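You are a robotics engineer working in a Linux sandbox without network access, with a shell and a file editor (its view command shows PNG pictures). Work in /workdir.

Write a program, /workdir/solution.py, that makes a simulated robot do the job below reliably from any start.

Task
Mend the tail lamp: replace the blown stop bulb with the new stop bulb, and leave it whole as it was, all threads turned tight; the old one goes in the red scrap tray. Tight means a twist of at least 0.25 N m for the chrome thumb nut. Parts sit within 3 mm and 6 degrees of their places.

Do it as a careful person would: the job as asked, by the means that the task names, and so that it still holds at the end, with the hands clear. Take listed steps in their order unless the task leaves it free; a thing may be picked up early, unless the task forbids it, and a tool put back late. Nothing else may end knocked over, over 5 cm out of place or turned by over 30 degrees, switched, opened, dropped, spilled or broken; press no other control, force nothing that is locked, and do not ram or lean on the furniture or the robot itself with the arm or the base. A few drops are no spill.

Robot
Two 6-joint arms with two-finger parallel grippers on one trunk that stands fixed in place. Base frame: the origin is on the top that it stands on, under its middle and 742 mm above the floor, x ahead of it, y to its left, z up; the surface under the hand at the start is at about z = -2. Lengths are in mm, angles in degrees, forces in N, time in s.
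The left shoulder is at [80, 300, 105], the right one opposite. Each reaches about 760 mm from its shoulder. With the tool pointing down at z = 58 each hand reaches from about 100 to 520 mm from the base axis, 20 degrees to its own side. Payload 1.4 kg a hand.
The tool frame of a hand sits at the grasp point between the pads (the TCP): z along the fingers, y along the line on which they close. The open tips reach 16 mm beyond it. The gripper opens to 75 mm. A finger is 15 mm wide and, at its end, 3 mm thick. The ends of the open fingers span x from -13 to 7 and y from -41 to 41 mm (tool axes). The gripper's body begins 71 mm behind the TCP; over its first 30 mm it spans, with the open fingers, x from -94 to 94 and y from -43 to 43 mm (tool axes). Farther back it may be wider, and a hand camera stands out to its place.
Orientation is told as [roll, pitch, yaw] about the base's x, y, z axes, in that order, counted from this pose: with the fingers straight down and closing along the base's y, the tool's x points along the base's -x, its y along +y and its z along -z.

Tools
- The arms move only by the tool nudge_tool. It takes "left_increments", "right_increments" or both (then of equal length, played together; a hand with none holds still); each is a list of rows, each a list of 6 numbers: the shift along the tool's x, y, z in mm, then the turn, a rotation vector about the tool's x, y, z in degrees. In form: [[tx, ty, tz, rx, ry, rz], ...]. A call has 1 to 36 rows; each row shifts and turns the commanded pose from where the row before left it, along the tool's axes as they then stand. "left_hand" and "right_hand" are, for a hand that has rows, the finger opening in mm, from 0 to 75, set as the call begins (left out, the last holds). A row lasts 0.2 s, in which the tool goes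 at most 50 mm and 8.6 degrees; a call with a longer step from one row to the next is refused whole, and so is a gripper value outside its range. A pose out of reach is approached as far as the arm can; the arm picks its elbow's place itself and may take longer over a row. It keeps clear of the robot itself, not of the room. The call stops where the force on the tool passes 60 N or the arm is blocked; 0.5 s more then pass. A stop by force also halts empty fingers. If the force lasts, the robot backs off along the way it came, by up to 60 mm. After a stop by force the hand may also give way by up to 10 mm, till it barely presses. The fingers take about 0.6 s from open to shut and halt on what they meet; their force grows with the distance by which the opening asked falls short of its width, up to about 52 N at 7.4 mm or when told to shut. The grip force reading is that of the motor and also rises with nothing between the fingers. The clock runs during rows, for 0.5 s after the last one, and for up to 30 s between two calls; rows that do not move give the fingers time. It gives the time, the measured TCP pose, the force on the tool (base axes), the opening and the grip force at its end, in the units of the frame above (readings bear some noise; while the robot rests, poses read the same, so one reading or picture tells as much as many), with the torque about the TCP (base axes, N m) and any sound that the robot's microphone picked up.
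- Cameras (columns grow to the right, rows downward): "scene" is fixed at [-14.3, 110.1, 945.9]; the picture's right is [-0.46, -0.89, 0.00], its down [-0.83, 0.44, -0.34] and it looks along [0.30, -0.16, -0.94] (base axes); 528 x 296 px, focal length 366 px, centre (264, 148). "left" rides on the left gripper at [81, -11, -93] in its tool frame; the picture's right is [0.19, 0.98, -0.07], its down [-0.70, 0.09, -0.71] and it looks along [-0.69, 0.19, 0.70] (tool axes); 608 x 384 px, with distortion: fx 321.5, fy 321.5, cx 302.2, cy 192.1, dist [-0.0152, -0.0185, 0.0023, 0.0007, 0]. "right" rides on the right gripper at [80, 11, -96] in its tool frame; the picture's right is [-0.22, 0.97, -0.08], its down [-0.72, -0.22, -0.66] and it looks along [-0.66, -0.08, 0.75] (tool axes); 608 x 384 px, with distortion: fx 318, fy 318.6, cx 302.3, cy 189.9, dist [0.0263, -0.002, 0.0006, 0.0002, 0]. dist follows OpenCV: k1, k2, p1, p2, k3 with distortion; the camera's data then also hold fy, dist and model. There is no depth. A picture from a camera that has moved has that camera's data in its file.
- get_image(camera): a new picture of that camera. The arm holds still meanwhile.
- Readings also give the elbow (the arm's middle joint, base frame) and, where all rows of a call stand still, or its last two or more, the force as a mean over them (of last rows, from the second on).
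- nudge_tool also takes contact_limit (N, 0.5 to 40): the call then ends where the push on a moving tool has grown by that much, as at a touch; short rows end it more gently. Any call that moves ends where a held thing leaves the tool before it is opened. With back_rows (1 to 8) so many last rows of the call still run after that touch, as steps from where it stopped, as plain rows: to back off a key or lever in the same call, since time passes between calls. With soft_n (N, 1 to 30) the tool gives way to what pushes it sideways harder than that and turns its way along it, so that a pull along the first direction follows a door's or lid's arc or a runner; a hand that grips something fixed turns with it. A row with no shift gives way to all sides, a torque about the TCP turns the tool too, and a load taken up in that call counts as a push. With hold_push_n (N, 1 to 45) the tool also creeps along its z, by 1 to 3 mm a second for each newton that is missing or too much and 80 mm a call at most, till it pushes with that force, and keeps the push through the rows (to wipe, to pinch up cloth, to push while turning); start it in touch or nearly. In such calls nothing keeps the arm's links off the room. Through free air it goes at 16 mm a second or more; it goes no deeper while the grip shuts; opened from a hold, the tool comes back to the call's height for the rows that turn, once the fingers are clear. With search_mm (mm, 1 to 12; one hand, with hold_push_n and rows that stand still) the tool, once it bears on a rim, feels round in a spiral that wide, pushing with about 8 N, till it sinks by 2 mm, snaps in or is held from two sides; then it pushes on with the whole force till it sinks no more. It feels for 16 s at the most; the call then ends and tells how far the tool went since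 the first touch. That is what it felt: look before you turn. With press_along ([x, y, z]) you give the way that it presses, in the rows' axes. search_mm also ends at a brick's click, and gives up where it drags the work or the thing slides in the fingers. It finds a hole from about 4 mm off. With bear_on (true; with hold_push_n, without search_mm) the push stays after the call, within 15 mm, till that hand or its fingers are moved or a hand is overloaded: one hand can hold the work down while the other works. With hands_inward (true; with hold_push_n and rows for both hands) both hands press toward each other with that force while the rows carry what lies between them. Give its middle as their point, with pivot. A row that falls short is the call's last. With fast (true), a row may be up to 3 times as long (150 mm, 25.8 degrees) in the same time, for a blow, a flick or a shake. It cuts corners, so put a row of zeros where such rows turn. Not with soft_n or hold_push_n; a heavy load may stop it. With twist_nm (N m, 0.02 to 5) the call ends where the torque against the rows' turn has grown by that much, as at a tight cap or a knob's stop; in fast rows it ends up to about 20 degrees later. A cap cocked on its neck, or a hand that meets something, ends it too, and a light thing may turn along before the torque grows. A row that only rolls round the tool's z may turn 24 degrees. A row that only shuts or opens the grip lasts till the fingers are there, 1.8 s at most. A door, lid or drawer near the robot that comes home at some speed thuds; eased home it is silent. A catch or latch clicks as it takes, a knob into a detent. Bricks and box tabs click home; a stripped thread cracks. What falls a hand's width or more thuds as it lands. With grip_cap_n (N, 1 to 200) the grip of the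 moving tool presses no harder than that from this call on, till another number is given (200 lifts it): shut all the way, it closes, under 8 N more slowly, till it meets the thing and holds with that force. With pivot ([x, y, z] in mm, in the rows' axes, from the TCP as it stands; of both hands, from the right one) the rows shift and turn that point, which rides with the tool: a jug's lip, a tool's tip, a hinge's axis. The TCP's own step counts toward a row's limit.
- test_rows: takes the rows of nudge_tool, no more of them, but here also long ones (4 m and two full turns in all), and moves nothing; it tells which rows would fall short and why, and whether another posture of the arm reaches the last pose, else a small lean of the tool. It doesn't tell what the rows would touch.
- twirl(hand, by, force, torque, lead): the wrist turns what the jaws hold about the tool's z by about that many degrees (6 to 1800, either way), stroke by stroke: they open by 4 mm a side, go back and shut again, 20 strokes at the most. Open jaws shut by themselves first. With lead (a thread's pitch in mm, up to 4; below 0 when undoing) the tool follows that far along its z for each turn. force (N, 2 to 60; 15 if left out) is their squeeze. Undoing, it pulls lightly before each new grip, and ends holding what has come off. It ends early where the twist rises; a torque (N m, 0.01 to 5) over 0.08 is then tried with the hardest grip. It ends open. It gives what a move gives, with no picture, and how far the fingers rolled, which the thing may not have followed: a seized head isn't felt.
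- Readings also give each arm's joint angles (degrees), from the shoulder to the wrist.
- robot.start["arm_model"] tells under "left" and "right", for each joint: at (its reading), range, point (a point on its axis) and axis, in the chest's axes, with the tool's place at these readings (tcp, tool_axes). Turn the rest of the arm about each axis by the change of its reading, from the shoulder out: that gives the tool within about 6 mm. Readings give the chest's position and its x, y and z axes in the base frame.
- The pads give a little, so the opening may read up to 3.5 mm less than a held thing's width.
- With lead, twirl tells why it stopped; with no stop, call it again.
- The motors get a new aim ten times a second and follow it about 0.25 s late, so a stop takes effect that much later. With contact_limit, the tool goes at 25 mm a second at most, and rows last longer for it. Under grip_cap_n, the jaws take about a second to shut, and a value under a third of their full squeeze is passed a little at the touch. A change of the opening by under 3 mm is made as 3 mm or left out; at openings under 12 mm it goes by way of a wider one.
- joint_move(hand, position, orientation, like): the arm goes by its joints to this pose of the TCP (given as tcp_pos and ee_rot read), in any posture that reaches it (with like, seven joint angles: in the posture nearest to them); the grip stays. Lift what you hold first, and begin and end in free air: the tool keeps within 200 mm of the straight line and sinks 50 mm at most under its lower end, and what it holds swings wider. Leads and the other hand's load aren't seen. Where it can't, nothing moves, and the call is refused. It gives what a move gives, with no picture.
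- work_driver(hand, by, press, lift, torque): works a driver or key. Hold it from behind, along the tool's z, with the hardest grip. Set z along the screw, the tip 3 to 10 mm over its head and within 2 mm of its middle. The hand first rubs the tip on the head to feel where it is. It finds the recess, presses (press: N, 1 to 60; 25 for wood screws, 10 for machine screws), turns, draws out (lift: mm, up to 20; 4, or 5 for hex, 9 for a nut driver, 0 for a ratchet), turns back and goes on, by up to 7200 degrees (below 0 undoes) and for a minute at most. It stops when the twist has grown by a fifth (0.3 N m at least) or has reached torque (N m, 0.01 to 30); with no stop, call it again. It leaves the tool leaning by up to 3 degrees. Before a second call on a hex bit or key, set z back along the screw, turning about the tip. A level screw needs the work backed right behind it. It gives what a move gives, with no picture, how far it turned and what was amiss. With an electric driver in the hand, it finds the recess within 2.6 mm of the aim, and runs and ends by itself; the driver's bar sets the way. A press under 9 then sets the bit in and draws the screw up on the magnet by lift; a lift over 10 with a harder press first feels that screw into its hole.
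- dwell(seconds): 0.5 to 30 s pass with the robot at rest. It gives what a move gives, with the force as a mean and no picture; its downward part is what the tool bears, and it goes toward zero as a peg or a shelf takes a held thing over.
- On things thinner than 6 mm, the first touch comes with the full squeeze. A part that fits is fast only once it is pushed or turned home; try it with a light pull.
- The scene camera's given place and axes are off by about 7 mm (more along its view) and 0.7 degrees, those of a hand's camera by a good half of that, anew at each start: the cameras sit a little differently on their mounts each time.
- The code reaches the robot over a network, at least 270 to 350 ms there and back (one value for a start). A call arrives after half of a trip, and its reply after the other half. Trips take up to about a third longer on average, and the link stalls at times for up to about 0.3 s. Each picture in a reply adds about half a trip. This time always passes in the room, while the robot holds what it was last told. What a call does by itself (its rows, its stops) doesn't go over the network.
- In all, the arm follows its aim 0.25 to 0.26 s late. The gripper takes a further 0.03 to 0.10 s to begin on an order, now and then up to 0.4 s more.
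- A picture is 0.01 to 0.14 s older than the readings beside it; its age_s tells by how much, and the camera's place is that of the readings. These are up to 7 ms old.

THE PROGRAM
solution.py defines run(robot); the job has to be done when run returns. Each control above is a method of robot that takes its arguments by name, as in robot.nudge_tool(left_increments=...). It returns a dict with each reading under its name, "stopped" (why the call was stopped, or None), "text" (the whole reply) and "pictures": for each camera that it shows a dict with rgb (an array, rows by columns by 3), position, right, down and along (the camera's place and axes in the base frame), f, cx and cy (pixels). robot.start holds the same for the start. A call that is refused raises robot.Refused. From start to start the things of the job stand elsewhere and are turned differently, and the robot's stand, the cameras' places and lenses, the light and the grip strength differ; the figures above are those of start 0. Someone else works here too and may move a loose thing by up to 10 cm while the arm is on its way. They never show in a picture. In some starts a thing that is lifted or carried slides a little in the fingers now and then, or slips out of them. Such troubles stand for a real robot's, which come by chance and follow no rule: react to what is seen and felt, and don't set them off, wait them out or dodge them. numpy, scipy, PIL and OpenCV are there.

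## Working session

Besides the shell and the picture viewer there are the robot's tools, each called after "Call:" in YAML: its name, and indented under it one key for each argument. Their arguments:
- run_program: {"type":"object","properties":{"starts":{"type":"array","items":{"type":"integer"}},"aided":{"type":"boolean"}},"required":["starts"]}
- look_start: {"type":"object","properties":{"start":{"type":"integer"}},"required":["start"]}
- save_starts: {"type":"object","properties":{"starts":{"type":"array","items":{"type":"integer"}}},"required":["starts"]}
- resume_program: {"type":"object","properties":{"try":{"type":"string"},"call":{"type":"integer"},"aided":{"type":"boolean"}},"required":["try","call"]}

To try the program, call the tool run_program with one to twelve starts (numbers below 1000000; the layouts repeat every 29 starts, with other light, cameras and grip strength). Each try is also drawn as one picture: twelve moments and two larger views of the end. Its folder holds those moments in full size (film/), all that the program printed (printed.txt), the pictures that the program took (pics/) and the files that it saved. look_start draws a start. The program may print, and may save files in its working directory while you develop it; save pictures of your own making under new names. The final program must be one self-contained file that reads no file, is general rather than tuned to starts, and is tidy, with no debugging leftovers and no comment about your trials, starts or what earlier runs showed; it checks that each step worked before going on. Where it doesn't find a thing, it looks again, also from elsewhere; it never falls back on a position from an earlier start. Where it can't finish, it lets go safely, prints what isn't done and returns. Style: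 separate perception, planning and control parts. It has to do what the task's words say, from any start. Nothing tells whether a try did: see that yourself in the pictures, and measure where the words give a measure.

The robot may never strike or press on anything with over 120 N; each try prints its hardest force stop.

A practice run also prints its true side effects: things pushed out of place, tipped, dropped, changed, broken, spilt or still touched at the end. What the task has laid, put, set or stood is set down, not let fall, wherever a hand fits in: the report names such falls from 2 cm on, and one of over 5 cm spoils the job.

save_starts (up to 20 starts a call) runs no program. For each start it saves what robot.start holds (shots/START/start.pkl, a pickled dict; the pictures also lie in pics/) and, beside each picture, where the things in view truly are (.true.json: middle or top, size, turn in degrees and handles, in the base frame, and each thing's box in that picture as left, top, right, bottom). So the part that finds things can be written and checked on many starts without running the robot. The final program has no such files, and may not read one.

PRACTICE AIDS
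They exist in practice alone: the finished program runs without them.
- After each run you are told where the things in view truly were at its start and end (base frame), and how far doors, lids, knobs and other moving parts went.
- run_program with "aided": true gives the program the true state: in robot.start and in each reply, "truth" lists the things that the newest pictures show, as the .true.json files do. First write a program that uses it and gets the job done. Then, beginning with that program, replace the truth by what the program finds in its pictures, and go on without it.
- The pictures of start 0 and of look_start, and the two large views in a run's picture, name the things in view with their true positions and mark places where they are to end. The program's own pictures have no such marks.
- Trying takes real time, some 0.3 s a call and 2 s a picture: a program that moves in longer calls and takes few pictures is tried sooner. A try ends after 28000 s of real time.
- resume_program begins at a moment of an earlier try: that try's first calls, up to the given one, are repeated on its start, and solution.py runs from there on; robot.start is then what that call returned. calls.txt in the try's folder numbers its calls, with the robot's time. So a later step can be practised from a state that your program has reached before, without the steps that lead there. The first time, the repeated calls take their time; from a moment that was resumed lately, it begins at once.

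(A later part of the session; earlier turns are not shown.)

```bash
cd /workdir && cat src/50_bench.py src/60_planning.py
```

```text
# ======================================================================
# Perception: all that is known of the bench
# ======================================================================

class Bench:
    """Keeps track of the hands, the lamp, the loose things and the clutter, picture by picture."""

    def __init__(self, mounts, lamp):
        self.calibration = Calibration(mounts, lamp)
        self.lamp, self.tray = Lamp(self.calibration.lamp), Tray("scrap tray")
        self.colours, self.clutter = {}, None

    def things(self, but=None):
        """The things whose places are known, other than what a hand holds."""
        return [thing for thing in [self.lamp.housing, self.tray] + self.lamp.parts
                if thing is not but and thing.pose is not None and thing.in_hand is None]

    def bulk(self, but=None, margin=0.0):
        return sum((thing.bulk(margin).at(thing.pose) for thing in self.things(but)), Shape())

    def mast(self):
        """The camera mast between the arms, as rods."""
        foot, collar, top = apply(self.calibration.stand, [[0, 0, 0], [0, 0, 55], [-30, 0, 500]])
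        return [(foot, collar, 48), (collar, top, 30)]

    def scene_view(self, picture, joints):
        """The fixed camera's view, set right by where it shows the lamp."""
        view = View("scene", picture, self.calibration.stand @ picture.stated)
        fit = view.fit(self.lamp.shape(), self.lamp.housing.pose, [15, 15, 0.01, 0.01, 0.01, 1])
        if fit.match > 0.3:
            view.camera = self.lamp.housing.pose @ inverse(fit.place)
        rods = self.mast() + [r for side in SIDES for r in self.calibration.linkages[side].rods(joints[side])]
        view.robot = sum((rod(a, b, radius + 10) for a, b, radius in rods), Shape()).at(inverse(view.camera))
        return view

    def hand_view(self, side, picture, joints, opening, load):
        linkages, mount = self.calibration.linkages, self.calibration.mounts[side]
        camera = linkages[side].tool_pose(joints[side]) @ mount
        hand = hand_bulk(opening) + (load.bulk(1.5).at(load.in_hand) if load else Shape())
        rods = self.mast() + [r for s in SIDES for r in linkages[s].rods(joints[s])[:2 if s == side else 4]]
        body = sum((rod(*r) for r in rods if distance_to_rod(camera[:3, 3], *r) > 25), Shape())
        return View(side, picture, camera, hand.at(inverse(mount)) + body.at(inverse(camera)), joints[side])

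    def fit_lamp(self, view):
        return Fit(view.picture, self.lamp.shape(), *self.calibration.expect(view.name, view.joints), view.robot)

    def sight(self, view):
        """Learns what it can from the lamp in a hand's view; returns the tool's present play."""
        fit, play = self.fit_lamp(view), np.zeros(6)
        if fit.match > 0.4 and fit.count > 60:
            play = self.calibration.add(view.name, view.joints, fit)
            self.lamp.resize(self.calibration.size)
        self.place_camera(view, play)
        return play

    def place_camera(self, view, play=np.zeros(6)):
        tool = self.calibration.linkages[view.name].tool_pose(view.joints) @ from_step(play)
        view.camera = tool @ self.calibration.mounts[view.name]

    def calibrate(self, views):
        """Takes in the first views, the plainest one first."""
        fits = [self.fit_lamp(view) for view in views]
        for index in np.argsort([(0.35 - fit.match) * fit.count for fit in fits]):
            self.sight(views[index])
        for view in views:
            self.place_camera(view)

    def learn_colours(self, views):
        for name in {view.name for view in views}:
            self.colours[name] = BenchColour([view for view in views if view.name == name], self.bulk())

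    def map_clutter(self, views):
        self.clutter = Clutter(views, self.colours, self.bulk(margin=3))

    def search(self, thing, view):
        others = self.bulk(but=thing, margin=1) + self.clutter.leaflet
        return Search(view, thing, self.colours[view.name].bare(view), others)

    def leads(self, thing, views):
        """Points where the views show something like the thing, the likeliest first."""
        found = [c for view in views for c in self.search(thing, view).candidates((200, 0), 640)]
        leads = []
        while found:
            best, _ = max(found, key=lambda c: sum(score ** 3 for place, score in found if distance(place, c[0]) < 30))
            leads.append(best[:3, 3])
            found = [c for c in found if distance(c[0], best) > 50]
        return leads

    def follow_load(self, part, view, opening):
        """Finds how a part lies in the fingers now; tells whether it was seen."""
        tool = view.camera @ inverse(self.calibration.mounts[view.name])
        view = View(view.name, view.picture, view.camera, hand_bulk(opening).at(inverse(view.camera) @ tool))
        pads = inverse(part.in_hand) @ shift(z=9)
        fits = [view.fit(part.shape, tool @ part.in_hand, part.steadied(spread_about(pads, np.multiply(part.SLACK, k))),
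                         self.bulk()) for k in (1, [3, 1, 3, 1, 4, 1])]
        best = fits[1] if fits[1].merit > fits[0].merit + 0.03 else fits[0]
        if best.match > 0.3:
            part.in_hand = inverse(tool) @ best.pose
        return best.match > 0.3

    def see_in_seat(self, part, view, height):
        """The pose of a part that should be about so high above its seat, or None if it isn't seen there."""
        spread = part.steadied(np.diag(part.PLAY))
        fit = view.fit(part.shape, raised(part.seat, height), spread, self.bulk(but=part))
        return fit.pose if fit.match > 0.3 else None

    def is_bare(self, view, points):
        """Whether nothing shows on the bench at those of the points that are in sight."""
        valid = view.uncovered(self.bulk(margin=2))
        covered = view.read(valid * (1 - self.colours[view.name].bare(view)), points)
        return (covered > 0.7).sum() < 3 + 0.03 * len(points)


# ======================================================================
# Planning
# ======================================================================

REST = np.array([-55.0, -15, 106, 86, 90, 0])

# How a part is to be taken: by which arm, from which of its alike poses, with which grasp, and where to.
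Carry = namedtuple("Carry", "cost side start grasp goals")


class Trouble(Exception):
    """A step did not work, or no way to do it was found."""


@functools.lru_cache(maxsize=None)
def hand_balls(side, opening):
    """Balls (x, y, z, radius) that cover a hand and its camera, in the tool's axes."""
    balls = [(x, y, z, 22) for x, y, z in lattice((-72, -44, -14), (-21, 21), (-93, -125))]
    balls += [(-44, 0, -166, 36), (30, 0, -100, 14), (58, 0, -103, 15), (86, 17 if side == "right" else -17, -108, 16)]
    for z, back, thick in ((16, -4, 3), (2, -15, 5), (-13, -29, 7), (-35, -50, 16), (-56, -76, 24), (-72, -94, 24)):
        across = np.outer([1, -1], [opening / 2, opening / 2 + thick]).ravel()
        balls += [(*point, 0) for point in lattice(np.linspace(7, back, 2 + (7 - back) // 16), across, [z])]
    return np.array(balls)


class Stroke:
    """The arc through which one hand turns a nut, anticlockwise as yaws rise."""

    def __init__(self, nut, side, grasp, yaws):
        self.nut, self.side, self.grasp, self.yaws = nut, side, grasp, yaws

    def tool(self, yaw, height):
        return raised(self.nut.seat, height) @ turn(Z, yaw) @ self.grasp


class Planner:
    """Chooses postures, routes, grasps and places for one arm, while the other is at REST."""

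    def __init__(self, bench):
        self.bench = bench

    def linkage(self, side):
        return self.bench.calibration.linkages[side]

    def gaps(self, side, q, opening, load=None, ignore=None):
        """How far each piece of the hand and of its load is from the nearest obstacle."""
        balls = hand_balls(side, round(opening))
        if load:
            balls = np.vstack([balls, np.pad(apply(load.in_hand, load.cloud()), ((0, 0), (0, 1)))])
        points = apply(self.linkage(side).tool_pose(q), balls[:, :3])
        idle = self.linkage(SIDES[side == "right"])
        rods = self.linkage(side).rods(q)[:2] + idle.rods(REST) + self.bench.mast()
        gaps = [points[:, 2] + 4, self.bench.clutter.distance(points) + 1]
        gaps += [distance_to_rod(points, *r) - 3 for r in rods]
        gaps += [thing.distance(points) for thing in self.bench.things(but=ignore)]
        return np.min(gaps, axis=0) - balls[:, 3]

    def effort(self, side, tools, opening, ignore=None):
        """The cost of holding the tool at each of these poses; infinite if that can't be done."""
        postures = [self.linkage(side).joints_for(tool) for tool in tools]
        leeway = min(min(self.linkage(side).leeway(q), 98 - q[0], (q[2] - 24) / 3) for q in postures)
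        if leeway < 2.5:
            return np.inf
        cost = 30 / leeway
        for q in postures:
            gaps = self.gaps(side, q, opening, ignore=ignore)
            if gaps.min() < 0:
                return np.inf
            cost += 1.5 * np.sqrt(np.sum(ramp(-gaps, -14, 0) ** 4))
        return cost

    def handling(self, side, part, tool):
        """The cost of coming straight down to a part and leaving straight up."""
        return self.effort(side, [tool, raised(tool, part.RISE)], part.opening, part)

    def lifted(self, side, q, height):
        """The posture with the fingers that much higher, pointing outward as far as the wrist needs."""
        linkage = self.linkage(side)
        tool = raised(linkage.tool_pose(q), height)
        across = unit(np.cross(tool[:3, 3] - linkage.foot[:3, 3], Z))
        postures = (linkage.joints_for(pose(turn(across, pitch)[:3, :3] @ tool[:3, :3], tool[:3, 3]))
                    for pitch in range(0, 50, 5))
        return next((p for p in postures if linkage.leeway(p) > 1), q)

    def route(self, side, start, goal, opening, load):
        """Postures to pass, the goal last."""
        def drawn_in(q, roll):
            return np.r_[q[0], 0, 80, 80, 90, roll]

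        def cost(route):
            length, closest = 0, []
            for a, b in zip([start] + route, route):
                span = np.linalg.norm((b - a) * [6, 6, 5, 3, 2.5, 1.8])
                length += span + 30
                closest += [self.gaps(side, q, opening, load).min() for q in np.linspace(a, b, 2 + int(span / 14))]
            closest = np.array(closest)
            if closest.min() < min(3, closest[0] - 1.5, closest[-1] - 1.5):
                return np.inf
            return length + 3 * np.sum((16 - closest).clip(0) ** 2)

        routes = [[goal]]
        for height in (30, 65, 110):
            up, over = self.lifted(side, start, height), self.lifted(side, goal, height)
            routes += [[up, goal], [over, goal], [up, over, goal]]
        up, over = self.lifted(side, start, 40), self.lifted(side, goal, 40)
        routes += [[up, drawn_in(start, start[5]), drawn_in(goal, goal[5]), over, goal],
                   [drawn_in(start, start[5]), drawn_in(goal, goal[5]), goal]]
        best, least = None, np.inf
        for route in routes:
            bound = np.linalg.norm(np.diff([start] + route, axis=0) * [6, 6, 5, 3, 2.5, 1.8], axis=1).sum()
            if bound + 30 * len(route) < least:
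                best, least = min((best, least), (route, cost(route)), key=lambda choice: choice[1])
        if best is None:
            raise Trouble("the hand has no free way")
        return best

    def viewpoint(self, side, point, thing, yaw=0):
        """The cost and the tool's pose for a clear look at a point, from about that side."""
        outward = heading(point - self.linkage(side).foot[:3, 3])
        others = self.bench.bulk(but=thing)
        choices = sorted((abs(turned - yaw) / 15 + abs(pitch - 8) / 8 + back / 25, turned, pitch, back)
                         for turned in range(-105, 106, 35) for pitch in (-12, 8, 22, 36, 50) for back in (65, 100, 150))
        best = np.inf, None
        for cost, turned, pitch, back in choices:
            if cost >= best[0]:
                break
            tool = flat_pose(*point, outward) @ turn(Y, -pitch) @ turn(Z, turned) @ FINGERS_DOWN @ shift(28, 0, -back)
            eye = apply(tool, self.bench.calibration.mounts[side][:3, 3])
            cost += 30 * others.hides(point + ring(18, corners=8), eye).mean() + 2 * self.effort(side, [tool], 75)
            if cost < best[0]:
                best = cost, tool
        return best

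    def destination(self, side, part, grasp, goals, limit=np.inf):
        """The cost and the best of the goals, which are poses with costs, for a part held in that grasp."""
        best = np.inf, None
        for goal, cost in sorted(goals, key=lambda choice: choice[1]):
            if cost >= min(best[0], limit):
                break
            cost += self.handling(side, part, goal @ grasp)
            if cost < best[0]:
                best = cost, goal
        return best

    def direct_carry(self, part, start, goals, seating, endings=None):
        """The best way to take a part at start to one of the goals in one go. endings keeps costs for reuse."""
        best, endings = Carry(np.inf, None, None, None, goals), {} if endings is None else endings
        grasps = sorted((g for g in part.grasps() if g[2] or not seating), key=lambda g: g[1])
        for (number, (grasp, own, _)), side in itertools.product(enumerate(grasps), SIDES):
            if own + endings.get((number, side), 0) >= best.cost:
                continue
            cost, place = self.destination(side, part, grasp, [(p, own) for p in part.alike(start)], best.cost)
            if cost < best.cost:
                if (number, side) not in endings:
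                    endings[number, side] = self.destination(side, part, grasp, goals)[0]
                if cost + endings[number, side] < best.cost:
                    best = Carry(cost + endings[number, side], side, place, grasp, goals)
        return best

    def carry(self, part, goals, seating):
        """As direct_carry; where that fails, the goals are places from which it will work."""
        carry = self.direct_carry(part, part.pose, goals, seating)
        if carry.side is None:
            carry = self.direct_carry(part, part.pose, self.stopovers(part, goals, seating), False)
        if carry.side is None:
            elsewhere = [spot for spot in self.spots(part, goals[0][0]) if distance(spot[0], part.pose) > 60]
            carry = self.direct_carry(part, part.pose, elsewhere, False)
        if carry.side is None:
            raise Trouble(f"the {part.name} can't be reached")
        return carry

    def stopovers(self, part, goals, seating):
        """Places on the bench from which the part can be taken to the goals."""
        endings = {}
        spots = [(spot, cost + self.direct_carry(part, spot, goals, seating, endings).cost)
                 for spot, cost in self.spots(part, goals[0][0], apart=70, count=14)]
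        return [spot for spot in spots if spot[1] < np.inf]

    def spots(self, part, near, reserved=(), apart=25, count=30):
        """Poses with costs in which the part can be put by on the bare bench, clear of the reserved points."""
        floor = self.bench.clutter.points[:, :, 0]
        room = [self.bench.clutter.room(floor) - 5]
        room += [thing.distance(floor + 3 * Z) - thing.ELBOW_ROOM for thing in self.bench.things(but=part)]
        room += [distance_to_rod(floor, *r) - 35 for r in self.bench.mast()[:1] + [self.linkage(s).rods(REST)[0] for s in SIDES]]
        room += [np.linalg.norm((floor - point)[..., :2], axis=2) - 10 for point in reserved]
        room = np.min(room, axis=0)
        middles = floor[(room > 20) & (floor[..., 0] > 95)]
        reach = np.min([np.linalg.norm((middles - self.linkage(s).foot[:3, 3])[:, :2], axis=1) for s in SIDES], axis=0)
        spots = []
        for yaw in range(0, 360, 15 if part.WAYS == 2 else 30):
            rest = turn(Z, heading(part.seat[:3, 0]) + yaw) @ part.lying()
            least = self.bench.clutter.look_up(room, middles[:, None] + apply(rest, part.cloud())).min(1)
            costs = (np.linalg.norm((middles - near[:3, 3])[:, :2], axis=1) / 40 + (40 - least).clip(0) ** 2 / 60
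                     + (np.abs(reach - 290) - 80).clip(0) / 15 + np.where(least < 12, np.inf, 0))
            for _ in range(count):
                if costs.min(initial=np.inf) == np.inf:
                    break
                middle = middles[costs.argmin()]
                spots.append((shift(*middle) @ rest, costs.min()))
                costs[np.linalg.norm(middles - middle, axis=1) < apart] = np.inf
        return spots

    def stroke(self, nut):
        """The longest easy arc in which a hand can turn the nut."""
        best, least = None, np.inf
        for (grasp, own, _), side in itertools.product(nut.grasps(), SIDES):
            costs = np.tile([self.handling(side, nut, nut.seat @ turn(Z, yaw) @ grasp) for yaw in range(0, 360, 10)], 2)
            for first, count in itertools.product(range(36), range(3, 21)):
                cost = 3 * own + costs[first:first + count + 1].max() + 200 / count
                if cost < least:
                    yaws = np.linspace(first, first + count, 2 + int(count / 0.72)) * 10
                    best, least = Stroke(nut, side, grasp, yaws), cost
        if best is None:
            raise Trouble(f"no hand can turn the {nut.name}")
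        return best
```

```bash
cd /workdir && cat src/70_control.py src/75_worker.py
```

```text
# ======================================================================
# Control: the arms
# ======================================================================

class Link:
    """The calls to the robot, and its latest readings."""

    def __init__(self, robot):
        self.robot, self.readings = robot, dict(robot.start)

    def call(self, name, **arguments):
        try:
            reply = getattr(self.robot, name)(**arguments)
        except self.robot.Refused as refusal:
            raise Trouble(f"{name} was refused: {refusal}") from None
        self.readings.update(reply)
        return reply

    def picture(self, camera):
        return Picture(self.call("get_image", camera=camera)["pictures"][camera])


class Arm:
    """Moves one hand to true poses, through its calibrated linkage."""

    STILL = [0.0] * 6
    DEAD_BAND = np.array([0.2, 0.5, 0.42, 0.3, 0.3, 0.42])

    def __init__(self, link, side):
        self.link, self.side = link, side
        self.nominal = self.linkage = Linkage(side)
        self.play = np.zeros(6)
        self.aim, self.band = self.joints, self.DEAD_BAND
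        self.load = None

    def reading(self, name):
        return np.array(self.link.readings[f"{self.side}_{name}"], float)

    @property
    def read_pose(self):
        axes = Rotation.from_euler("xyz", self.reading("ee_rot"), degrees=True).as_matrix()
        return pose(axes, self.reading("tcp_pos")) @ FINGERS_DOWN

    @property
    def joints(self):
        return self.nominal.joints_for(self.read_pose)

    @property
    def pose(self):
        return self.linkage.tool_pose(self.joints) @ from_step(self.play)

    @property
    def opening(self):
        return float(self.reading("gripper_width"))

    def joints_for(self, tool):
        return self.linkage.joints_for(tool @ inverse(from_step(self.play)))

    def nudge(self, rows, opening=None, bearing=False, **options):
        """Plays rows. bearing tells that the hand may be held back by what it touches."""
        options[f"{self.side}_increments"] = [[round(float(v), 4) for v in row] for row in rows]
        if opening is not None:
            options[f"{self.side}_hand"] = float(np.clip(opening, 0, 75))
        reply = self.link.call("nudge_tool", **options)
        if reply["stopped"] or not bearing:
            self.aim = self.joints + np.clip(self.aim - self.joints, -self.band, self.band)
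        if self.load and self.opening < self.load.width / 2:
            part = self.let_go()
            part.pose = shift(*self.pose[:2, 3]) @ part.lying()
            raise Trouble(f"the {part.name} slipped out of the fingers")
        return reply

    def let_go(self):
        part, self.load = self.load, None
        part.pose, part.in_hand = self.pose @ part.in_hand, None
        return part

    def follow(self, path, stride=30.0, rest=0, **options):
        """Runs through the joint readings in path, at most stride mm a row."""
        rows = []
        for goal in path:
            for count in itertools.count(1):
                poses = [self.nominal.tool_pose(q) for q in np.linspace(self.aim, goal, count + 1)]
                steps = np.array([step_between(a, b) for a, b in zip(poses, poses[1:])])
                if (np.linalg.norm(steps.reshape(-1, 2, 3), axis=2) <= [stride, min(8.0, stride)]).all():
                    break
            rows += list(steps)
            self.aim = goal
        rows += [self.STILL] * rest
        for first in range(0, len(rows), 36):
            self.aim = path[-1]
            reply = self.nudge(rows[first:first + 36], **options)
            if reply["stopped"]:
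                break
        return reply

    def trace(self, poses, stride=10.0, **options):
        """Leads the tool through poses, each joint ahead by what its friction holds back."""
        path, last, lead = [], self.joints, np.clip(self.aim - self.joints, -self.band, self.band)
        for tool in poses:
            q = self.joints_for(tool)
            lead = np.clip(lead + 3 * (q - last), -0.85 * self.band, 0.85 * self.band)
            path.append(q + lead)
            last = q
        return self.follow(path, stride, **options)

    def line(self, goal, stride=10.0, **options):
        """Moves the tool straight to a pose."""
        start = self.pose
        step = step_between(start, goal)
        count = 1 + int(max(np.linalg.norm(step[:3]) / min(12, 3 * stride), np.linalg.norm(step[3:]) / 7))
        return self.trace([start @ from_step(step * k / count) for k in range(1, count + 1)], stride, **options)

    def settle(self, goal, within=0.5, turn_within=0.5, tries=10):
        """Works the joints through their friction until the tool rests at the pose."""
        target = self.joints_for(goal)
        for _ in range(tries):
            miss = step_between(self.pose, goal)
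            if np.linalg.norm(miss[:3]) < within and np.linalg.norm(miss[3:]) < turn_within:
                break
            error, lead = target - self.joints, self.aim - self.joints
            way = np.sign(error) * (np.abs(error) > [0.03, 0.05, 0.05, 0.07, 0.08, 0.15])
            wanted = target + way * np.maximum(way * lead, 0.6 * self.band)
            turned = way * lead < 0
            self.follow([np.where(way, wanted, self.aim)], 2.5, rest=1)
            short = way * (target - self.joints)
            self.band = np.clip(self.band + 0.4 * turned * (short - 0.5 * way * error),
                                0.35 * self.DEAD_BAND, 1.8 * self.DEAD_BAND)

    def ease(self):
        """Takes back the push with which the hand bears on something."""
        self.follow([self.joints], 4)

    def press(self, force, rows=5, **options):
        """Pushes straight down with that force, then eases off."""
        down = self.pose[:3, :3].T @ -Z
        idle = self.reading("force")[2]
        self.nudge([self.STILL] * rows, hold_push_n=float(force), press_along=down.tolist(), **options)
        for _ in range(4):
            push = self.reading("force")[2] - idle
            if push < 3:
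                break
            self.nudge([np.r_[-down * push / 3, 0, 0, 0]] * 3 + [self.STILL])

    def set_fingers(self, opening, **options):
        return self.nudge([self.STILL], opening, **options)

    def grip(self, force):
        self.nudge([self.STILL] * 4, 0.0, bearing=True, grip_cap_n=float(force))
        return self.opening


# ======================================================================
# Control: looking for things, taking them and putting them in their places
# ======================================================================

class Worker:
    def __init__(self, robot):
        self.link = Link(robot)
        self.arms = {side: Arm(self.link, side) for side in SIDES}
        self.mounts = {side: camera_mount(Picture(robot.start["pictures"][side]), arm.read_pose, arm.opening)
                       for side, arm in self.arms.items()}
        self.bench, self.planner, self.busy, self.views = None, None, None, []

    # ------------------------------------------------------------------ moving

    def joints(self):
        return {side: arm.joints for side, arm in self.arms.items()}

    def travel(self, arm, goal, opening=None):
        widest = max(arm.opening, opening or 0)
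        for posture in self.planner.route(arm.side, arm.joints, goal, widest, arm.load):
            reply = arm.follow([posture], 22 if arm.load else 30, rest=1, opening=opening)
            if reply["stopped"] or np.abs(arm.joints - posture).max() > 5:
                arm.nudge([arm.STILL] * 3)
                raise Trouble(f"the {arm.side} arm was held up")

    def engage(self, arm):
        """Makes this the working arm, and sends the other to rest."""
        if self.busy not in (None, arm):
            self.travel(self.busy, REST)
        self.busy = arm

    def go(self, arm, tool, opening=None):
        self.engage(arm)
        arm.play = np.zeros(6)
        self.travel(arm, arm.joints_for(tool).clip(Linkage.LOW, Linkage.HIGH), opening)

    # ------------------------------------------------------------------ looking

    def snap(self, arm):
        return arm.side, self.link.picture(arm.side), self.joints(), arm.opening, arm.load

    def adopt_calibration(self):
        for side, arm in self.arms.items():
            arm.linkage = self.bench.calibration.linkages[side]

    def look(self, arm):
        """Takes a picture, and from it where the hand is and how its load lies."""
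        shot = self.snap(arm)
        view = self.bench.hand_view(*shot)
        arm.play = self.bench.sight(view)
        self.adopt_calibration()
        if arm.load:
            self.bench.follow_load(arm.load, view, arm.opening)
        return view

    def look_at(self, point, thing, sides=SIDES, yaw=0):
        """A close view of a point, or None if no camera gets there."""
        choices = [(self.arms[side], *self.planner.viewpoint(side, point, thing, yaw)) for side in sides]
        arm, _, tool = min(choices, key=lambda choice: choice[1] + 4 * (choice[0] is not self.busy))
        if tool is None:
            return None
        self.go(arm, tool, 75)
        return self.look(arm)

    def sweep(self):
        """Pictures from both hands, drawn in and swung over the bench; they end at rest."""
        shots = []
        for arm in self.arms.values():
            for swing in (80, 35, -10, REST[0]):
                arm.follow([np.r_[swing, REST[1:]]], rest=1, opening=0)
                shots.append(self.snap(arm))
        return shots

    def survey(self):
        """Finds the lamp, calibrates both arms by it and maps the bench."""
        for arm in self.arms.values():
            arm.follow([np.r_[arm.joints[0], REST[1:]]], opening=0)
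        shots, scene = self.sweep(), self.link.picture("scene")
        pictures = [("scene", scene)] + [shot[:2] for shot in shots]
        places = (find_lamp(View(name, picture, picture.stated)) for name, picture in pictures)
        place = next((place for place in places if place is not None), None)
        if place is None:
            raise Trouble("the lamp is not to be seen")
        bench = self.bench = Bench(self.mounts, place)
        self.planner = Planner(bench)
        views = [bench.hand_view(*shot) for shot in shots]
        bench.calibrate(views)
        self.adopt_calibration()
        self.views = views + [bench.scene_view(scene, self.joints())]
        bench.learn_colours(self.views)
        bench.map_clutter(self.views)
        for side, nut in zip(SIDES, bench.lamp.nuts):
            for yaw in (-70, 0, 70):
                point = apply(bench.lamp.housing.pose, [0.6 * nut.x, 0, 88])
                self.views += filter(None, [self.look_at(point, None, [side], yaw)])
        for view in self.views:
            if view.name in SIDES:
                bench.place_camera(view)

    def places_to_look(self, thing):
        """Where it was, where something like it shows, and last what the lamp and the distance hide."""
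        if thing.pose is not None:
            last = thing.pose[:3, 3] * (X + Y)
            yield from [last] + list(last + ring(75, corners=4))
            self.engage(None)
            self.views = [self.bench.hand_view(*shot) for shot in self.sweep()]
            self.views.append(self.bench.scene_view(self.link.picture("scene"), self.joints()))
        leads = self.bench.leads(thing, self.views)
        yield from leads[:2]
        yield from apply(self.bench.lamp.housing.pose, lattice([-90, 0, 90], [70], [0]))
        yield from leads[2:6]
        yield from apply(self.bench.lamp.housing.pose, [[0, -70, 0], [-170, 0, 0], [170, 0, 0]])
        yield from lattice([400, 250, 120], range(-525, 526, 150), [0])

    def find(self, thing):
        """Sees from close by where a loose thing lies."""
        for point in self.places_to_look(thing):
            for _ in range(3):
                view = self.look_at(point * (X + Y) + 12 * Z, thing)
                place = self.bench.search(thing, view).find(point, 200) if view else None
                if place is None:
                    break
                if distance(place, shift(*point)) < 45:
                    thing.pose = place
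                    return view
                point = place[:3, 3]
        raise Trouble(f"the {thing.name} is not to be found")

    # ------------------------------------------------------------------ taking and putting

    def clasp(self, arm, part, force=None):
        """Shuts the fingers and checks that the part is between them."""
        if abs(arm.grip(force or part.SQUEEZE) + 2 - part.width) > 4:
            arm.set_fingers(part.opening)
            arm.line(raised(arm.pose, part.RISE))
            raise Trouble(f"the fingers missed the {part.name}")

    def hold(self, arm, part):
        """Notes that the part now goes with the hand, in the middle between its fingers."""
        in_hand = inverse(arm.pose) @ part.pose
        arm.load, part.in_hand, part.seated = part, shift(y=-in_hand[1, 3]) @ in_hand, False

    def pick(self, part, carry):
        arm, part.pose = self.arms[carry.side], carry.start
        self.go(arm, raised(part.pose @ carry.grasp, part.RISE), part.opening)
        view = self.look(arm)
        if not part.seated:
            place = self.bench.search(part, view).confirm(part.pose)
            if place is None:
                raise Trouble(f"the {part.name} is no longer where it was")
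            part.pose = place
        tool = part.pose @ carry.grasp
        arm.settle(raised(tool, part.RISE), 1.5, 1, 3)
        arm.line(tool, 6)
        arm.settle(tool, 0.7, 0.5, 5)
        self.clasp(arm, part)
        self.hold(arm, part)
        return arm

    def lift(self, arm):
        """Draws the load straight up, pulling harder while it sticks."""
        start, rise = arm.pose, arm.load.RISE
        for height in (0.5 * rise, rise, rise + 12, rise + 24):
            arm.trace([raised(start, height)], 4, bearing=True, rest=1)
            if arm.pose[2, 3] - start[2, 3] > height - 6:
                arm.line(raised(start, rise), 6)
                return
        arm.ease()
        arm.load.seated = True
        self.release(arm)
        raise Trouble("a part does not come loose")

    def release(self, arm):
        part = arm.let_go()
        arm.set_fingers(part.opening)
        arm.line(raised(arm.pose, part.RISE), 8, rest=1)

    def lower(self, arm, goal):
        """Sets the load down by feel."""
        tool = goal @ inverse(arm.load.in_hand)
        arm.line(raised(tool, 10))
        arm.settle(raised(tool, 10), 2, 1, 3)
        for _ in range(3):
            arm.line(raised(tool, -10), 2, contact_limit=4)
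            if arm.pose[2, 3] < tool[2, 3] + 3:
                break

    def hover(self, arm, goals):
        """Takes the load over the best of the goals; returns that goal and a view from there."""
        part = arm.load
        _, goal = self.planner.destination(arm.side, part, inverse(part.in_hand), goals)
        if goal is None:
            raise Trouble(f"the {part.name} can't be brought to its place as it is held")
        self.go(arm, raised(goal, part.RISE) @ inverse(part.in_hand))
        return goal, self.look(arm)

    def put_by(self, arm, spots):
        goal, view = self.hover(arm, spots)
        footprint = apply(goal, arm.load.cloud())[:, None] * (X + Y) + ring(8, corners=4)
        if not self.bench.is_bare(view, footprint.reshape(-1, 3)):
            self.bench.clutter.add(goal[:3, 3], 20, 15)
            raise Trouble("the place on the bench is taken")
        self.lower(arm, goal)
        self.release(arm)

    def fetch(self, part, goals, seating=False):
        """Takes a part so that it can be brought to one of the goals, laying it anew first if need be."""
        for _ in range(4):
            if not part.seated:
                self.find(part)
            carry = self.planner.carry(part, goals, seating)
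            arm = self.pick(part, carry)
            self.lift(arm)
            self.look(arm)
            if carry.goals is goals:
                return arm
            self.put_by(arm, carry.goals)
        raise Trouble(f"the {part.name} can't be brought to its place")

    def seat(self, part):
        """Fetches a part and lowers it into its seat, feeling round where it catches."""
        goals = [(place, 0.0) for place in part.alike(part.seat)]
        arm = self.fetch(part, goals, seating=True)
        goal, _ = self.hover(arm, goals)
        way_round = pose((inverse(part.seat) @ goal)[:3, :3])

        def tool(height):
            return raised(part.seat @ way_round, height) @ inverse(part.in_hand)

        def has_landed():
            return arm.pose[2, 3] < tool(part.LANDING + 2.2)[2, 3]

        arm.settle(tool(part.RISE), 1, 0.5, 4)
        for _ in range(4):
            arm.line(tool(part.ENTRY + 4), 4, rest=1)
            self.look(arm)
            arm.settle(tool(part.ENTRY + 2.5), 0.35, 0.2)
            arm.line(tool(part.LANDING - 5), 1.5, bearing=True, rest=2)
            arm.ease()
            if not has_landed():
                arm.press(6, search_mm=4)
            if has_landed():
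                self.release(arm)
                part.pose, part.seated = raised(part.seat, part.LANDING), True
                return arm
        raise Trouble(f"the {part.name} does not go into its seat")
```

```bash
cd /workdir && cat src/80_job.py dev/rec.py dev/hook.py; cat dev/t.sh dev/o.py dev/all.py; ls dev runs
```

```text
# ======================================================================
# The job
# ======================================================================

class Repair(Worker):
    SNUG, TIGHT, HARDEST_GRIP = 0.2, 0.38, 200

    def take_stock(self):
        self.survey()
        for thing in (self.bench.tray, self.bench.lamp.new_bulb):
            self.views.append(self.find(thing))
        self.bench.map_clutter(self.views)

    def height_of(self, part, view, expected):
        """How far above its seat a part is seen."""
        place = self.bench.see_in_seat(part, view, expected)
        return expected if place is None else place[2, 3] - part.seat[2, 3]

    # ------------------------------------------------------------------ nuts

    def come_to_nut(self, stroke, yaw):
        nut, arm = stroke.nut, self.arms[stroke.side]
        self.go(arm, stroke.tool(yaw, nut.RISE), nut.opening)
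        height = self.height_of(nut, self.look(arm), nut.pose[2, 3] - nut.seat[2, 3])
        arm.settle(stroke.tool(yaw, nut.RISE), 1.5, 1, 3)
        arm.line(stroke.tool(yaw, height), 6)
        return arm, height

    def grip_nut(self, stroke, yaw, height, force=None):
        arm, nut = self.arms[stroke.side], stroke.nut
        nut.pose = raised(nut.seat, height)
        arm.settle(stroke.tool(yaw, height), 1.3, 1.5, 3)
        self.clasp(arm, nut, force)

    def wind_back(self, stroke, yaws, height):
        arm = self.arms[stroke.side]
        arm.set_fingers(stroke.nut.opening)
        arm.trace([stroke.tool(yaw, height) for yaw in yaws], 30)

    def unscrew(self, nut):
        """Turns a nut until a light pull lifts it; ends holding it."""
        stroke = self.planner.stroke(nut)
        yaws, share = stroke.yaws, np.ptp(stroke.yaws) / 360
        arm, height = self.come_to_nut(stroke, yaws[0])
        for _ in range(int(12 / share)):
            self.grip_nut(stroke, yaws[0], height, self.HARDEST_GRIP if height < 1 else None)
            height = min(height + share * nut.PITCH, nut.LANDING)
            arm.trace([stroke.tool(yaw, height) for yaw in yaws[1:]], 30, bearing=True, rest=1)
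            if height > nut.LANDING - 1.8:
                before, aim = arm.pose, arm.aim
                arm.line(raised(before, 8), 4, bearing=True, rest=1)
                if arm.pose[2, 3] > before[2, 3] + 4:
                    nut.pose = arm.pose @ inverse(stroke.grasp)
                    self.hold(arm, nut)
                    arm.line(stroke.tool(yaws[-1], nut.RISE), 5, rest=1)
                    return arm
                arm.follow([aim], 8, bearing=True)
            self.wind_back(stroke, yaws[-2::-1], height)
        raise Trouble(f"the {nut.name} does not come off")

    def turn_down(self, stroke, height, twist, yaws, stride, push=0.0, force=None):
        """One clockwise stroke; tells whether the nut withstood it with that twist."""
        arm = self.arms[stroke.side]
        self.grip_nut(stroke, yaws[0], height, force)
        reply = arm.trace([stroke.tool(yaw, height - push) for yaw in yaws[1:]], stride, bearing=True, twist_nm=twist)
        reached = np.argmin([angle_between(stroke.tool(yaw, 0)[:3, 1], arm.pose[:3, 1]) for yaw in yaws])
        if push and not reply["stopped"]:
            arm.ease()
        self.wind_back(stroke, yaws[reached::-1], height)
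        return bool(reply["stopped"])

    def screw_down(self, nut):
        stroke = self.planner.stroke(nut)
        yaws, share = stroke.yaws[::-1], np.ptp(stroke.yaws) / 360
        arm, height = self.come_to_nut(stroke, yaws[0])
        for _ in range(int(12 / share)):
            push = 4.0 if height > nut.LANDING - 1 else 0.0
            if self.turn_down(stroke, height, self.SNUG, yaws, 30, push):
                if self.turn_down(stroke, height, self.TIGHT, yaws[:10], 2.5, force=self.HARDEST_GRIP):
                    break
            height = max(height - share * nut.PITCH, 0)
        else:
            raise Trouble(f"the {nut.name} does not get tight")
        arm.line(stroke.tool(yaws[0], nut.RISE), rest=1)
        nut.pose = raised(nut.seat, self.height_of(nut, self.look(arm), 0))

    # ------------------------------------------------------------------ steps

    def spots_for(self, part):
        """Places to put a part by that leave room for the surround and for the work on the socket."""
        lamp, reserved = self.bench.lamp, []
        if lamp.surround.seated and part is not lamp.surround:
            spots = self.planner.spots(lamp.surround, lamp.surround.seat)
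            carry = self.planner.carry(lamp.surround, spots, False)
            _, spot = self.planner.destination(carry.side, lamp.surround, carry.grasp, spots)
            reserved = apply(spot, lamp.surround.cloud())
        if part is lamp.lens:
            reserved = apply(part.seat, np.vstack([ring(radius) for radius in (60, 90, 120)]))
        return self.planner.spots(part, part.seat, reserved)

    def take_off_nut(self, nut):
        if nut.seated:
            spots = self.spots_for(nut)
            arm = self.unscrew(nut)
            self.look(arm)
            self.put_by(arm, spots)

    def take_off(self, part):
        if part.seated:
            spots = self.spots_for(part)
            self.put_by(self.fetch(part, spots), spots)

    def scrap(self, bulb):
        tray = self.bench.tray
        self.find(tray)
        goals = [(shift(*tray.pose[:2, 3], tray.FLOOR) @ turn(Z, yaw) @ shift(8) @ setting, cost)
                 for setting, cost in bulb.settings() for yaw in range(0, 360, 20)]
        arm = self.fetch(bulb, goals)
        goal, view = self.hover(arm, goals)
        self.lower(arm, goal)
        self.release(arm)

    def fit_bulb(self, bulb):
        if not bulb.seated:
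            self.seat(bulb)

    def press_home(self, bulb):
        carry = self.planner.carry(bulb, [(place, 0.0) for place in bulb.alike(bulb.seat)], True)
        arm = self.arms[carry.side]
        self.go(arm, raised(carry.start @ carry.grasp, bulb.RISE), bulb.opening)
        height = self.height_of(bulb, self.look(arm), bulb.LANDING / 2)
        self.pick(bulb, carry._replace(start=raised(carry.start, bulb.seat[2, 3] + height - carry.start[2, 3])))
        arm.press(30, rows=20)
        self.release(arm)
        bulb.pose, bulb.seated = bulb.seat, True
        self.height_of(bulb, self.look(arm), 0)

    def put_on(self, part):
        if not part.seated:
            self.height_of(part, self.look(self.seat(part)), 0)

    def put_on_nut(self, nut):
        if not nut.seated:
            self.seat(nut)
        self.screw_down(nut)

    def steps(self):
        yield "find the lamp, the tray and the new bulb", self.take_stock
        lamp = self.bench.lamp
        plan = [("take off", self.take_off_nut, nut) for nut in lamp.nuts[::-1]]
        plan += [("take off", self.take_off, lamp.surround), ("take off", self.take_off, lamp.lens),
                 ("scrap", self.scrap, lamp.old_bulb), ("put in", self.fit_bulb, lamp.new_bulb),
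                 ("press home", self.press_home, lamp.new_bulb),
                 ("put back", self.put_on, lamp.lens), ("put back", self.put_on, lamp.surround)]
        plan += [("screw on", self.put_on_nut, nut) for nut in lamp.nuts]
        for verb, action, part in plan:
            yield f"{verb} the {part.name}", functools.partial(action, part)
        yield "draw the hands back", functools.partial(self.engage, None)

    def recover(self):
        arm = self.busy
        if arm and arm.load:
            self.put_by(arm, self.planner.spots(arm.load, arm.pose))

    def attempt(self, action):
        for tries_left in (2, 1, 0):
            try:
                self.recover()
                return action()
            except Trouble:
                if not tries_left:
                    raise

    def run(self):
        for name, action in self.steps():
            try:
                self.attempt(action)
            except Trouble as trouble:
                print(f"Not done: {name}, and what follows it ({trouble}).")
                return


def run(robot):
    Repair(robot).run()
import pickle as _pk, time as _time
_STD=('tcp_pos','ee_rot','_force','mean force','_torque','gripper_width','joint angles','elbow','chest','time_s','joints allow','taken')
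def say(*a):
    with open('trace.txt','a') as f, np.printoptions(precision=2,suppress=True,linewidth=200): print(*a,file=f)
def dump(name,kw,d):
    with open('log.pkl','ab') as f: _pk.dump((name,kw,d),f)
def note(**kw): dump('note',kw,{'pictures':{}})
class Rec:
    def __init__(s,robot):
        s._r=robot; s.start=robot.start; s.Refused=robot.Refused; s._add('start',{},robot.start); s.n=0; s.truth=robot.start.get('truth')
    def _add(s,name,kw,rep):
        d={k:v for k,v in rep.items() if k!='pictures'}
        d['pictures']={c:{**{k:v for k,v in p.items() if k!='rgb'},'png':cv2.imencode('.png',np.ascontiguousarray(p['rgb'][...,::-1]))[1].tobytes()} for c,p in rep.get('pictures',{}).items()}
        dump(name,kw,d)
    def __getattr__(s,name):
        if name.startswith('_'): raise AttributeError(name)
        def call(**kw):
            rep=getattr(s._r,name)(**kw); s.n+=1; rep['n']=s.n; s._add(name,kw,rep); s.truth=rep.get('truth') or s.truth
            side=kw.get('hand') or ('left' if 'left_increments' in kw else 'right')
            ex=' / '.join(l for l in rep['text'].split('\n') if not any(k in l.split(':')[0] for k in _STD))
            a=' '.join(f"{k}={len(v) if 'incre' in k else np.round(v,2) if not isinstance(v,(str,bool)) else v}" for k,v in kw.items()).replace('_increments','')
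            if 'time_s' in rep: say(f"  #{s.n} {name[:5]} {a} t={rep['time_s']}",*[np.array(rep[side+'_'+k]) for k in ('tcp_pos','ee_rot','force')],'w',rep[side+'_gripper_width'],rep[side+'_finger_force'],('>> '+ex) if ex else '')
            else: say(f"  #{s.n} {name[:5]} {a}",ex)
            return rep
        return call
    def things(s):
        T={}
        for t in s.truth or []: T.setdefault(t['name'],[]).append(t)
        return T
import io as _io, traceback as _tb, os as _os
class _P(_pk.Pickler):
    def persistent_id(s,o):
        if isinstance(o,type) and globals().get(o.__name__) is o: return o.__name__
        if isinstance(o,Link): return '@link'
        if isinstance(o,View): return '@none'
class _U(_pk.Unpickler):
    def persistent_load(s,n): return s.link if n=='@link' else None if n=='@none' else globals()[n]
def _p(T): return None if T is None else f'{T[:3,3].round(1)} tilt {angle_between(T[:3,2],Z):.1f} yaw {heading(T[:3,0]):.1f}'
def _wrap(cls,name,after=None,before=None):
    f=getattr(cls,name)
    def g(*a,**k):
        if before: before(*a,**k)
        t=_time.process_time(); r=f(*a,**k); _G['dt']=_time.process_time()-t
        if after: after(r,*a,**k)
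        return r
    setattr(cls,name,g)
_G={}
_TN={'nut':'chrome thumb nut','surround':'chrome lamp surround','red lens':'red tail lens','amber lens':'amber tail lens','blown':'blown stop bulb','new':'new stop bulb','tray':'red scrap tray'}
def _truth(thing,T):
    rec=_G['rec']; G=_G.get('G')
    if G is None or T is None: return ''
    n=next(v for k,v in _TN.items() if k in thing.name); b=thing.boxes; c=apply(T,(b[:,0].min(0)+b[:,1].max(0))/2+(Z if 'bulb' in n else 0))
    L=[(c-apply(G,t['centre']),t) for t in rec.things().get(n,[])]
    if not L: return ''
    d,t=min(L,key=lambda x:np.linalg.norm(x[0])); return f" ERR {d.round(1)} ttilt {t['tilt']}"
def _fit(r,f,pic,shape,guess,spread,screen=Shape(),tries=4):
    t=Trace(pic,shape,f.place,screen); dump('fit',dict(n=getattr(pic,'n',0),px=t.pixels.astype(np.float32),match=f.match),{'pictures':{}}); _G['fit']=f; _G.setdefault('fits',[]).append((round(float(f.match),2),f.count)); del _G['fits'][:-3]
_wrap(Fit,'__init__',_fit)
_wrap(Link,'picture',lambda r,s,c:setattr(r,'n',_G['rec'].n))
_m=lambda:f"m{_G['fit'].match:.2f}/{_G['fit'].count}"
_wrap(Bench,'sight',lambda r,b,v:say('sight',v.picture.n,v.name,_m(),'play',r,'size',round(b.calibration.size*260,1),'z',b.calibration.stand[2,3].round(1)))
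_wrap(Bench,'follow_load',lambda r,b,p,v,o:say('inhand',p.name,_G['fits'][-2:],step_between(_G['ih'],p.in_hand),_truth(p,v.camera@inverse(b.calibration.mounts[v.name])@p.in_hand)),lambda b,p,v,o:_G.update(ih=p.in_hand))
_wrap(Bench,'see_in_seat',lambda r,b,p,v,h:say('inseat',p.name,_m(),None if r is None else step_between(p.seat,r),_truth(p,r)))
_wrap(Bench,'leads',lambda r,b,t,v:say('leads',t.name,[p[:2].round().tolist() for p in r[:5]],round(_G['dt'],1)))
_wrap(Search,'confirm',lambda r,s,g,*a,**k:say('confirm',s.thing.name,s.view.picture.n,_m(),'score',s.scores(g if r is None else r)[0].round(2),'NO '+_p(g) if r is None else _p(r),'' if r is None else (r-g)[:3,3].round(1),_truth(s.thing,r)))
_wrap(Planner,'carry',lambda r,s,p,g,*a,**k:say('carry',p.name,r.side,round(r.cost,1),'direct' if r.goals is g else 'RELAY',_p(r.start@r.grasp@FINGERS_DOWN),round(_G['dt'],1),'s'))
_wrap(Planner,'stroke',lambda r,s,n:say('stroke',r.side,r.yaws[[0,-1]],_p(r.tool(0,0)@FINGERS_DOWN)))
_wrap(Worker,'hover',lambda r,s,a,g:say('hover',a.load.name,_p(r[0]),'q',a.joints.round()))
_wrap(Worker,'release',before=lambda s,a,*x,**k:say('release',a.load.name,_p(a.pose@a.load.in_hand),'vs seat',((a.pose@a.load.in_hand)-a.load.seat)[:3,3]))
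_wrap(Arm,'settle',lambda r,a,g,*x,**k:say('  settled',step_between(a.pose,g)))
_wrap(Arm,'ease',before=lambda a:a.load and say('ease at',((a.pose@a.load.in_hand)-a.load.seat)[:3,3],a.reading('force')))
_wrap(Arm,'press',lambda r,a,*x,**k:a.load and say('pressed',x,k,((a.pose@a.load.in_hand)-a.load.seat)[:3,3],a.reading('force')))
def _tr(s,*a): Exception.__init__(s,*a); say('TROUBLE',_G['rec'].n,*a)
Trouble.__init__=_tr
def run(robot):
    import gzip
    rec=_G['rec']=Rec(robot); skip=0
    if RESUME:
        u=_U(gzip.open(RESUME)); u.link=Link(rec); job,skip,rec.n,_G['G']=u.load(); job.views=[]
    else: job=Repair(rec)
    plain=Repair.steps
    def steps(s):
        for k,(name,action) in enumerate(plain(s)):
            if k<skip: continue
            if k==1 and not RESUME and robot.start.get('truth'):
                T={t['name']:t for t in robot.start['truth']}; t=T['chrome lamp surround']; N=[np.array(x['centre']) for x in robot.start['truth'] if 'nut' in x['name']]
                yaw=t['yaw']+(wrap(heading(N[1]-N[0])-t['yaw'],180) if len(N)>1 else 0)
                _G['G']=s.bench.lamp.housing.pose@inverse(flat_pose(*t['centre'][:2],t['centre'][2]-57.2*t['size'][0]/260,yaw)); say('true size',t['size'])
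            if k:
                with gzip.open(f'step{k}.pkl','wb',1) as f: _P(f).dump((s,k,rec.n,_G.get('G')))
            say('STEP',k,name,'call',rec.n,'t',s.link.readings['time_s'],'cpu',round(_time.process_time()))
            if k>=STOP: return
            yield name,action
    Repair.steps=steps
    try: EXTRA(job) if EXTRA else job.run()
    except Exception: say(_tb.format_exc()); raise
    say('END',rec.n)
# t.sh run [from-step] : high-level trace
awk -v s="${2:-0}" '/^STEP/{on=($2>=s)} on' /workdir/runs/$1/trace.txt | grep -v '^  settled' | grep -v '^  #[^>]*$' | cut -c1-${3:-200}
from lg import *
import sys
# o.py run cols scale WxH n[:fitindex,..|-][@x,y] ...   overlays of fits on picture after call n (crop centred on last shown fit)
L=load(sys.argv[1]); cols=int(sys.argv[2]); sc=float(sys.argv[3]); W,H=map(int,sys.argv[4].split('x')); P={}; F={}
for n,kw,d in L:
    if n=='fit': F.setdefault(kw['n'],[]).append(kw)
    elif n=='get_image': P[d['n']]=list(d['pictures'].values())[0]['png']
out=[]
for s in sys.argv[5:]:
    s,*c=s.split('@'); n,*k=s.split(':'); n=int(n); im=cv2.imdecode(np.frombuffer(P[n],np.uint8),1); im=cv2.resize((255*(im/255)**.8).astype(np.uint8),None,fx=sc,fy=sc,interpolation=cv2.INTER_CUBIC if sc>1 else cv2.INTER_AREA)
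    fs=F.get(n,[]); fs=fs if not k else [] if k[0]=='-' else [fs[int(i)] for i in k[0].split(',')]
    for f,col in zip(fs[::-1],[(0,255,0),(255,0,255),(0,255,255),(255,255,0)]*5):
        for p in f['px']: cv2.circle(im,tuple(int(v) for v in ((p+.5)*sc-.5)*16),14,col,-1,cv2.LINE_AA,4)
    m=np.array(list(map(float,c[0].split(','))))*sc if c else (fs[-1]['px'].min(0)+fs[-1]['px'].max(0))/2*sc if fs and len(fs[-1]['px']) and W<im.shape[1] else np.array(im.shape[1::-1])/2
    im=cv2.getRectSubPix(im,(W,H),(float(m[0]),float(m[1]))); cv2.putText(im,s,(3,14),0,.45,(0,255,255),1); out.append(im)
while len(out)%cols: out.append(out[0]*0)
cv2.imwrite('/workdir/dev/m.png',np.vstack([np.hstack(out[i:i+cols]) for i in range(0,len(out),cols)]))
from lg import *
import glob,json,sys,time
exec(''.join(open(f).read() for f in sorted(glob.glob('/workdir/src/*.py'))))
def rpose(d,s): return pose(Rotation.from_euler('xyz',d[s+'_ee_rot'],degrees=True).as_matrix(),d[s+'_tcp_pos'])@FINGERS_DOWN
import gzip
class _U(pickle.Unpickler):
    def persistent_load(s,n): return None if n[0]=='@' else globals()[n]
def state(run,k): return _U(gzip.open(f'/workdir/runs/{run}/step{k}.pkl')).load()[0]
@functools.lru_cache(None)
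def pics(run):
    rd={}; out={}
    for n,kw,d in load(run):
        rd={**rd,**d}
        if n=='get_image': out[d['n']]=(kw['camera'],d['pictures'][kw['camera']],rd)
    return out
def getview(run,n,bench):
    c,p,rd=pics(run)[n]; p=Picture(dict(p,rgb=cv2.imdecode(np.frombuffer(p['png'],np.uint8),1)[...,::-1])); q={s:Linkage(s).joints_for(rpose(rd,s)) for s in SIDES}
    v=bench.scene_view(p,q) if c=='scene' else bench.hand_view(c,p,q,rd[c+'_gripper_width'],None); v.rd=rd; return v
_s=open('/workdir/dev/sf.py').read(); exec(_s[_s.index('def draw'):_s.index("exec(open('/workdir/src/30")]); exec(_s[_s.index('def scan'):_s.index('def tagged')])
dev:
a1.py
a2.py
a3.py
all.py
ba.py
ba_005_start0.pkl
ba_005_start4.pkl
ba_005_start9.pkl
base.py
base2.py
e1.py
e10.py
e11.py
e2.py
e3.py
e4.py
e5.py
e6.py
e7.py
e8.py
e9.py
f1.py
f2.py
f3.py
fr.py
hook.py
j1.py
k1.py
k2.py
kin.py
l1.py
l2.py
l3.pkl
l3.py
l4.py
lg.py
lpar.pkl
m.png
m0.png
m1.png
m1.py
m2.png
m2.py
m3.py
m4.py
mont.py
o.py
p1.py
p2.py
p3.py
pl.py
pl.txt
rec.py
s1.py
sf.py
sv.py
t.sh
v.py
x.py
x1.py
x2.py

runs:
003_start0
004_start0
005_start0
005_start4
005_start9
006_start0
007_start0
008_start0
009_start0
010_start0
011_start0
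012_start59
012_start60
012_start61
012_start64
012_start68
012_start74
012_start75
012_start80
012_start85
012_start86
013_start61
014_start0
015_start0
016_start0
```

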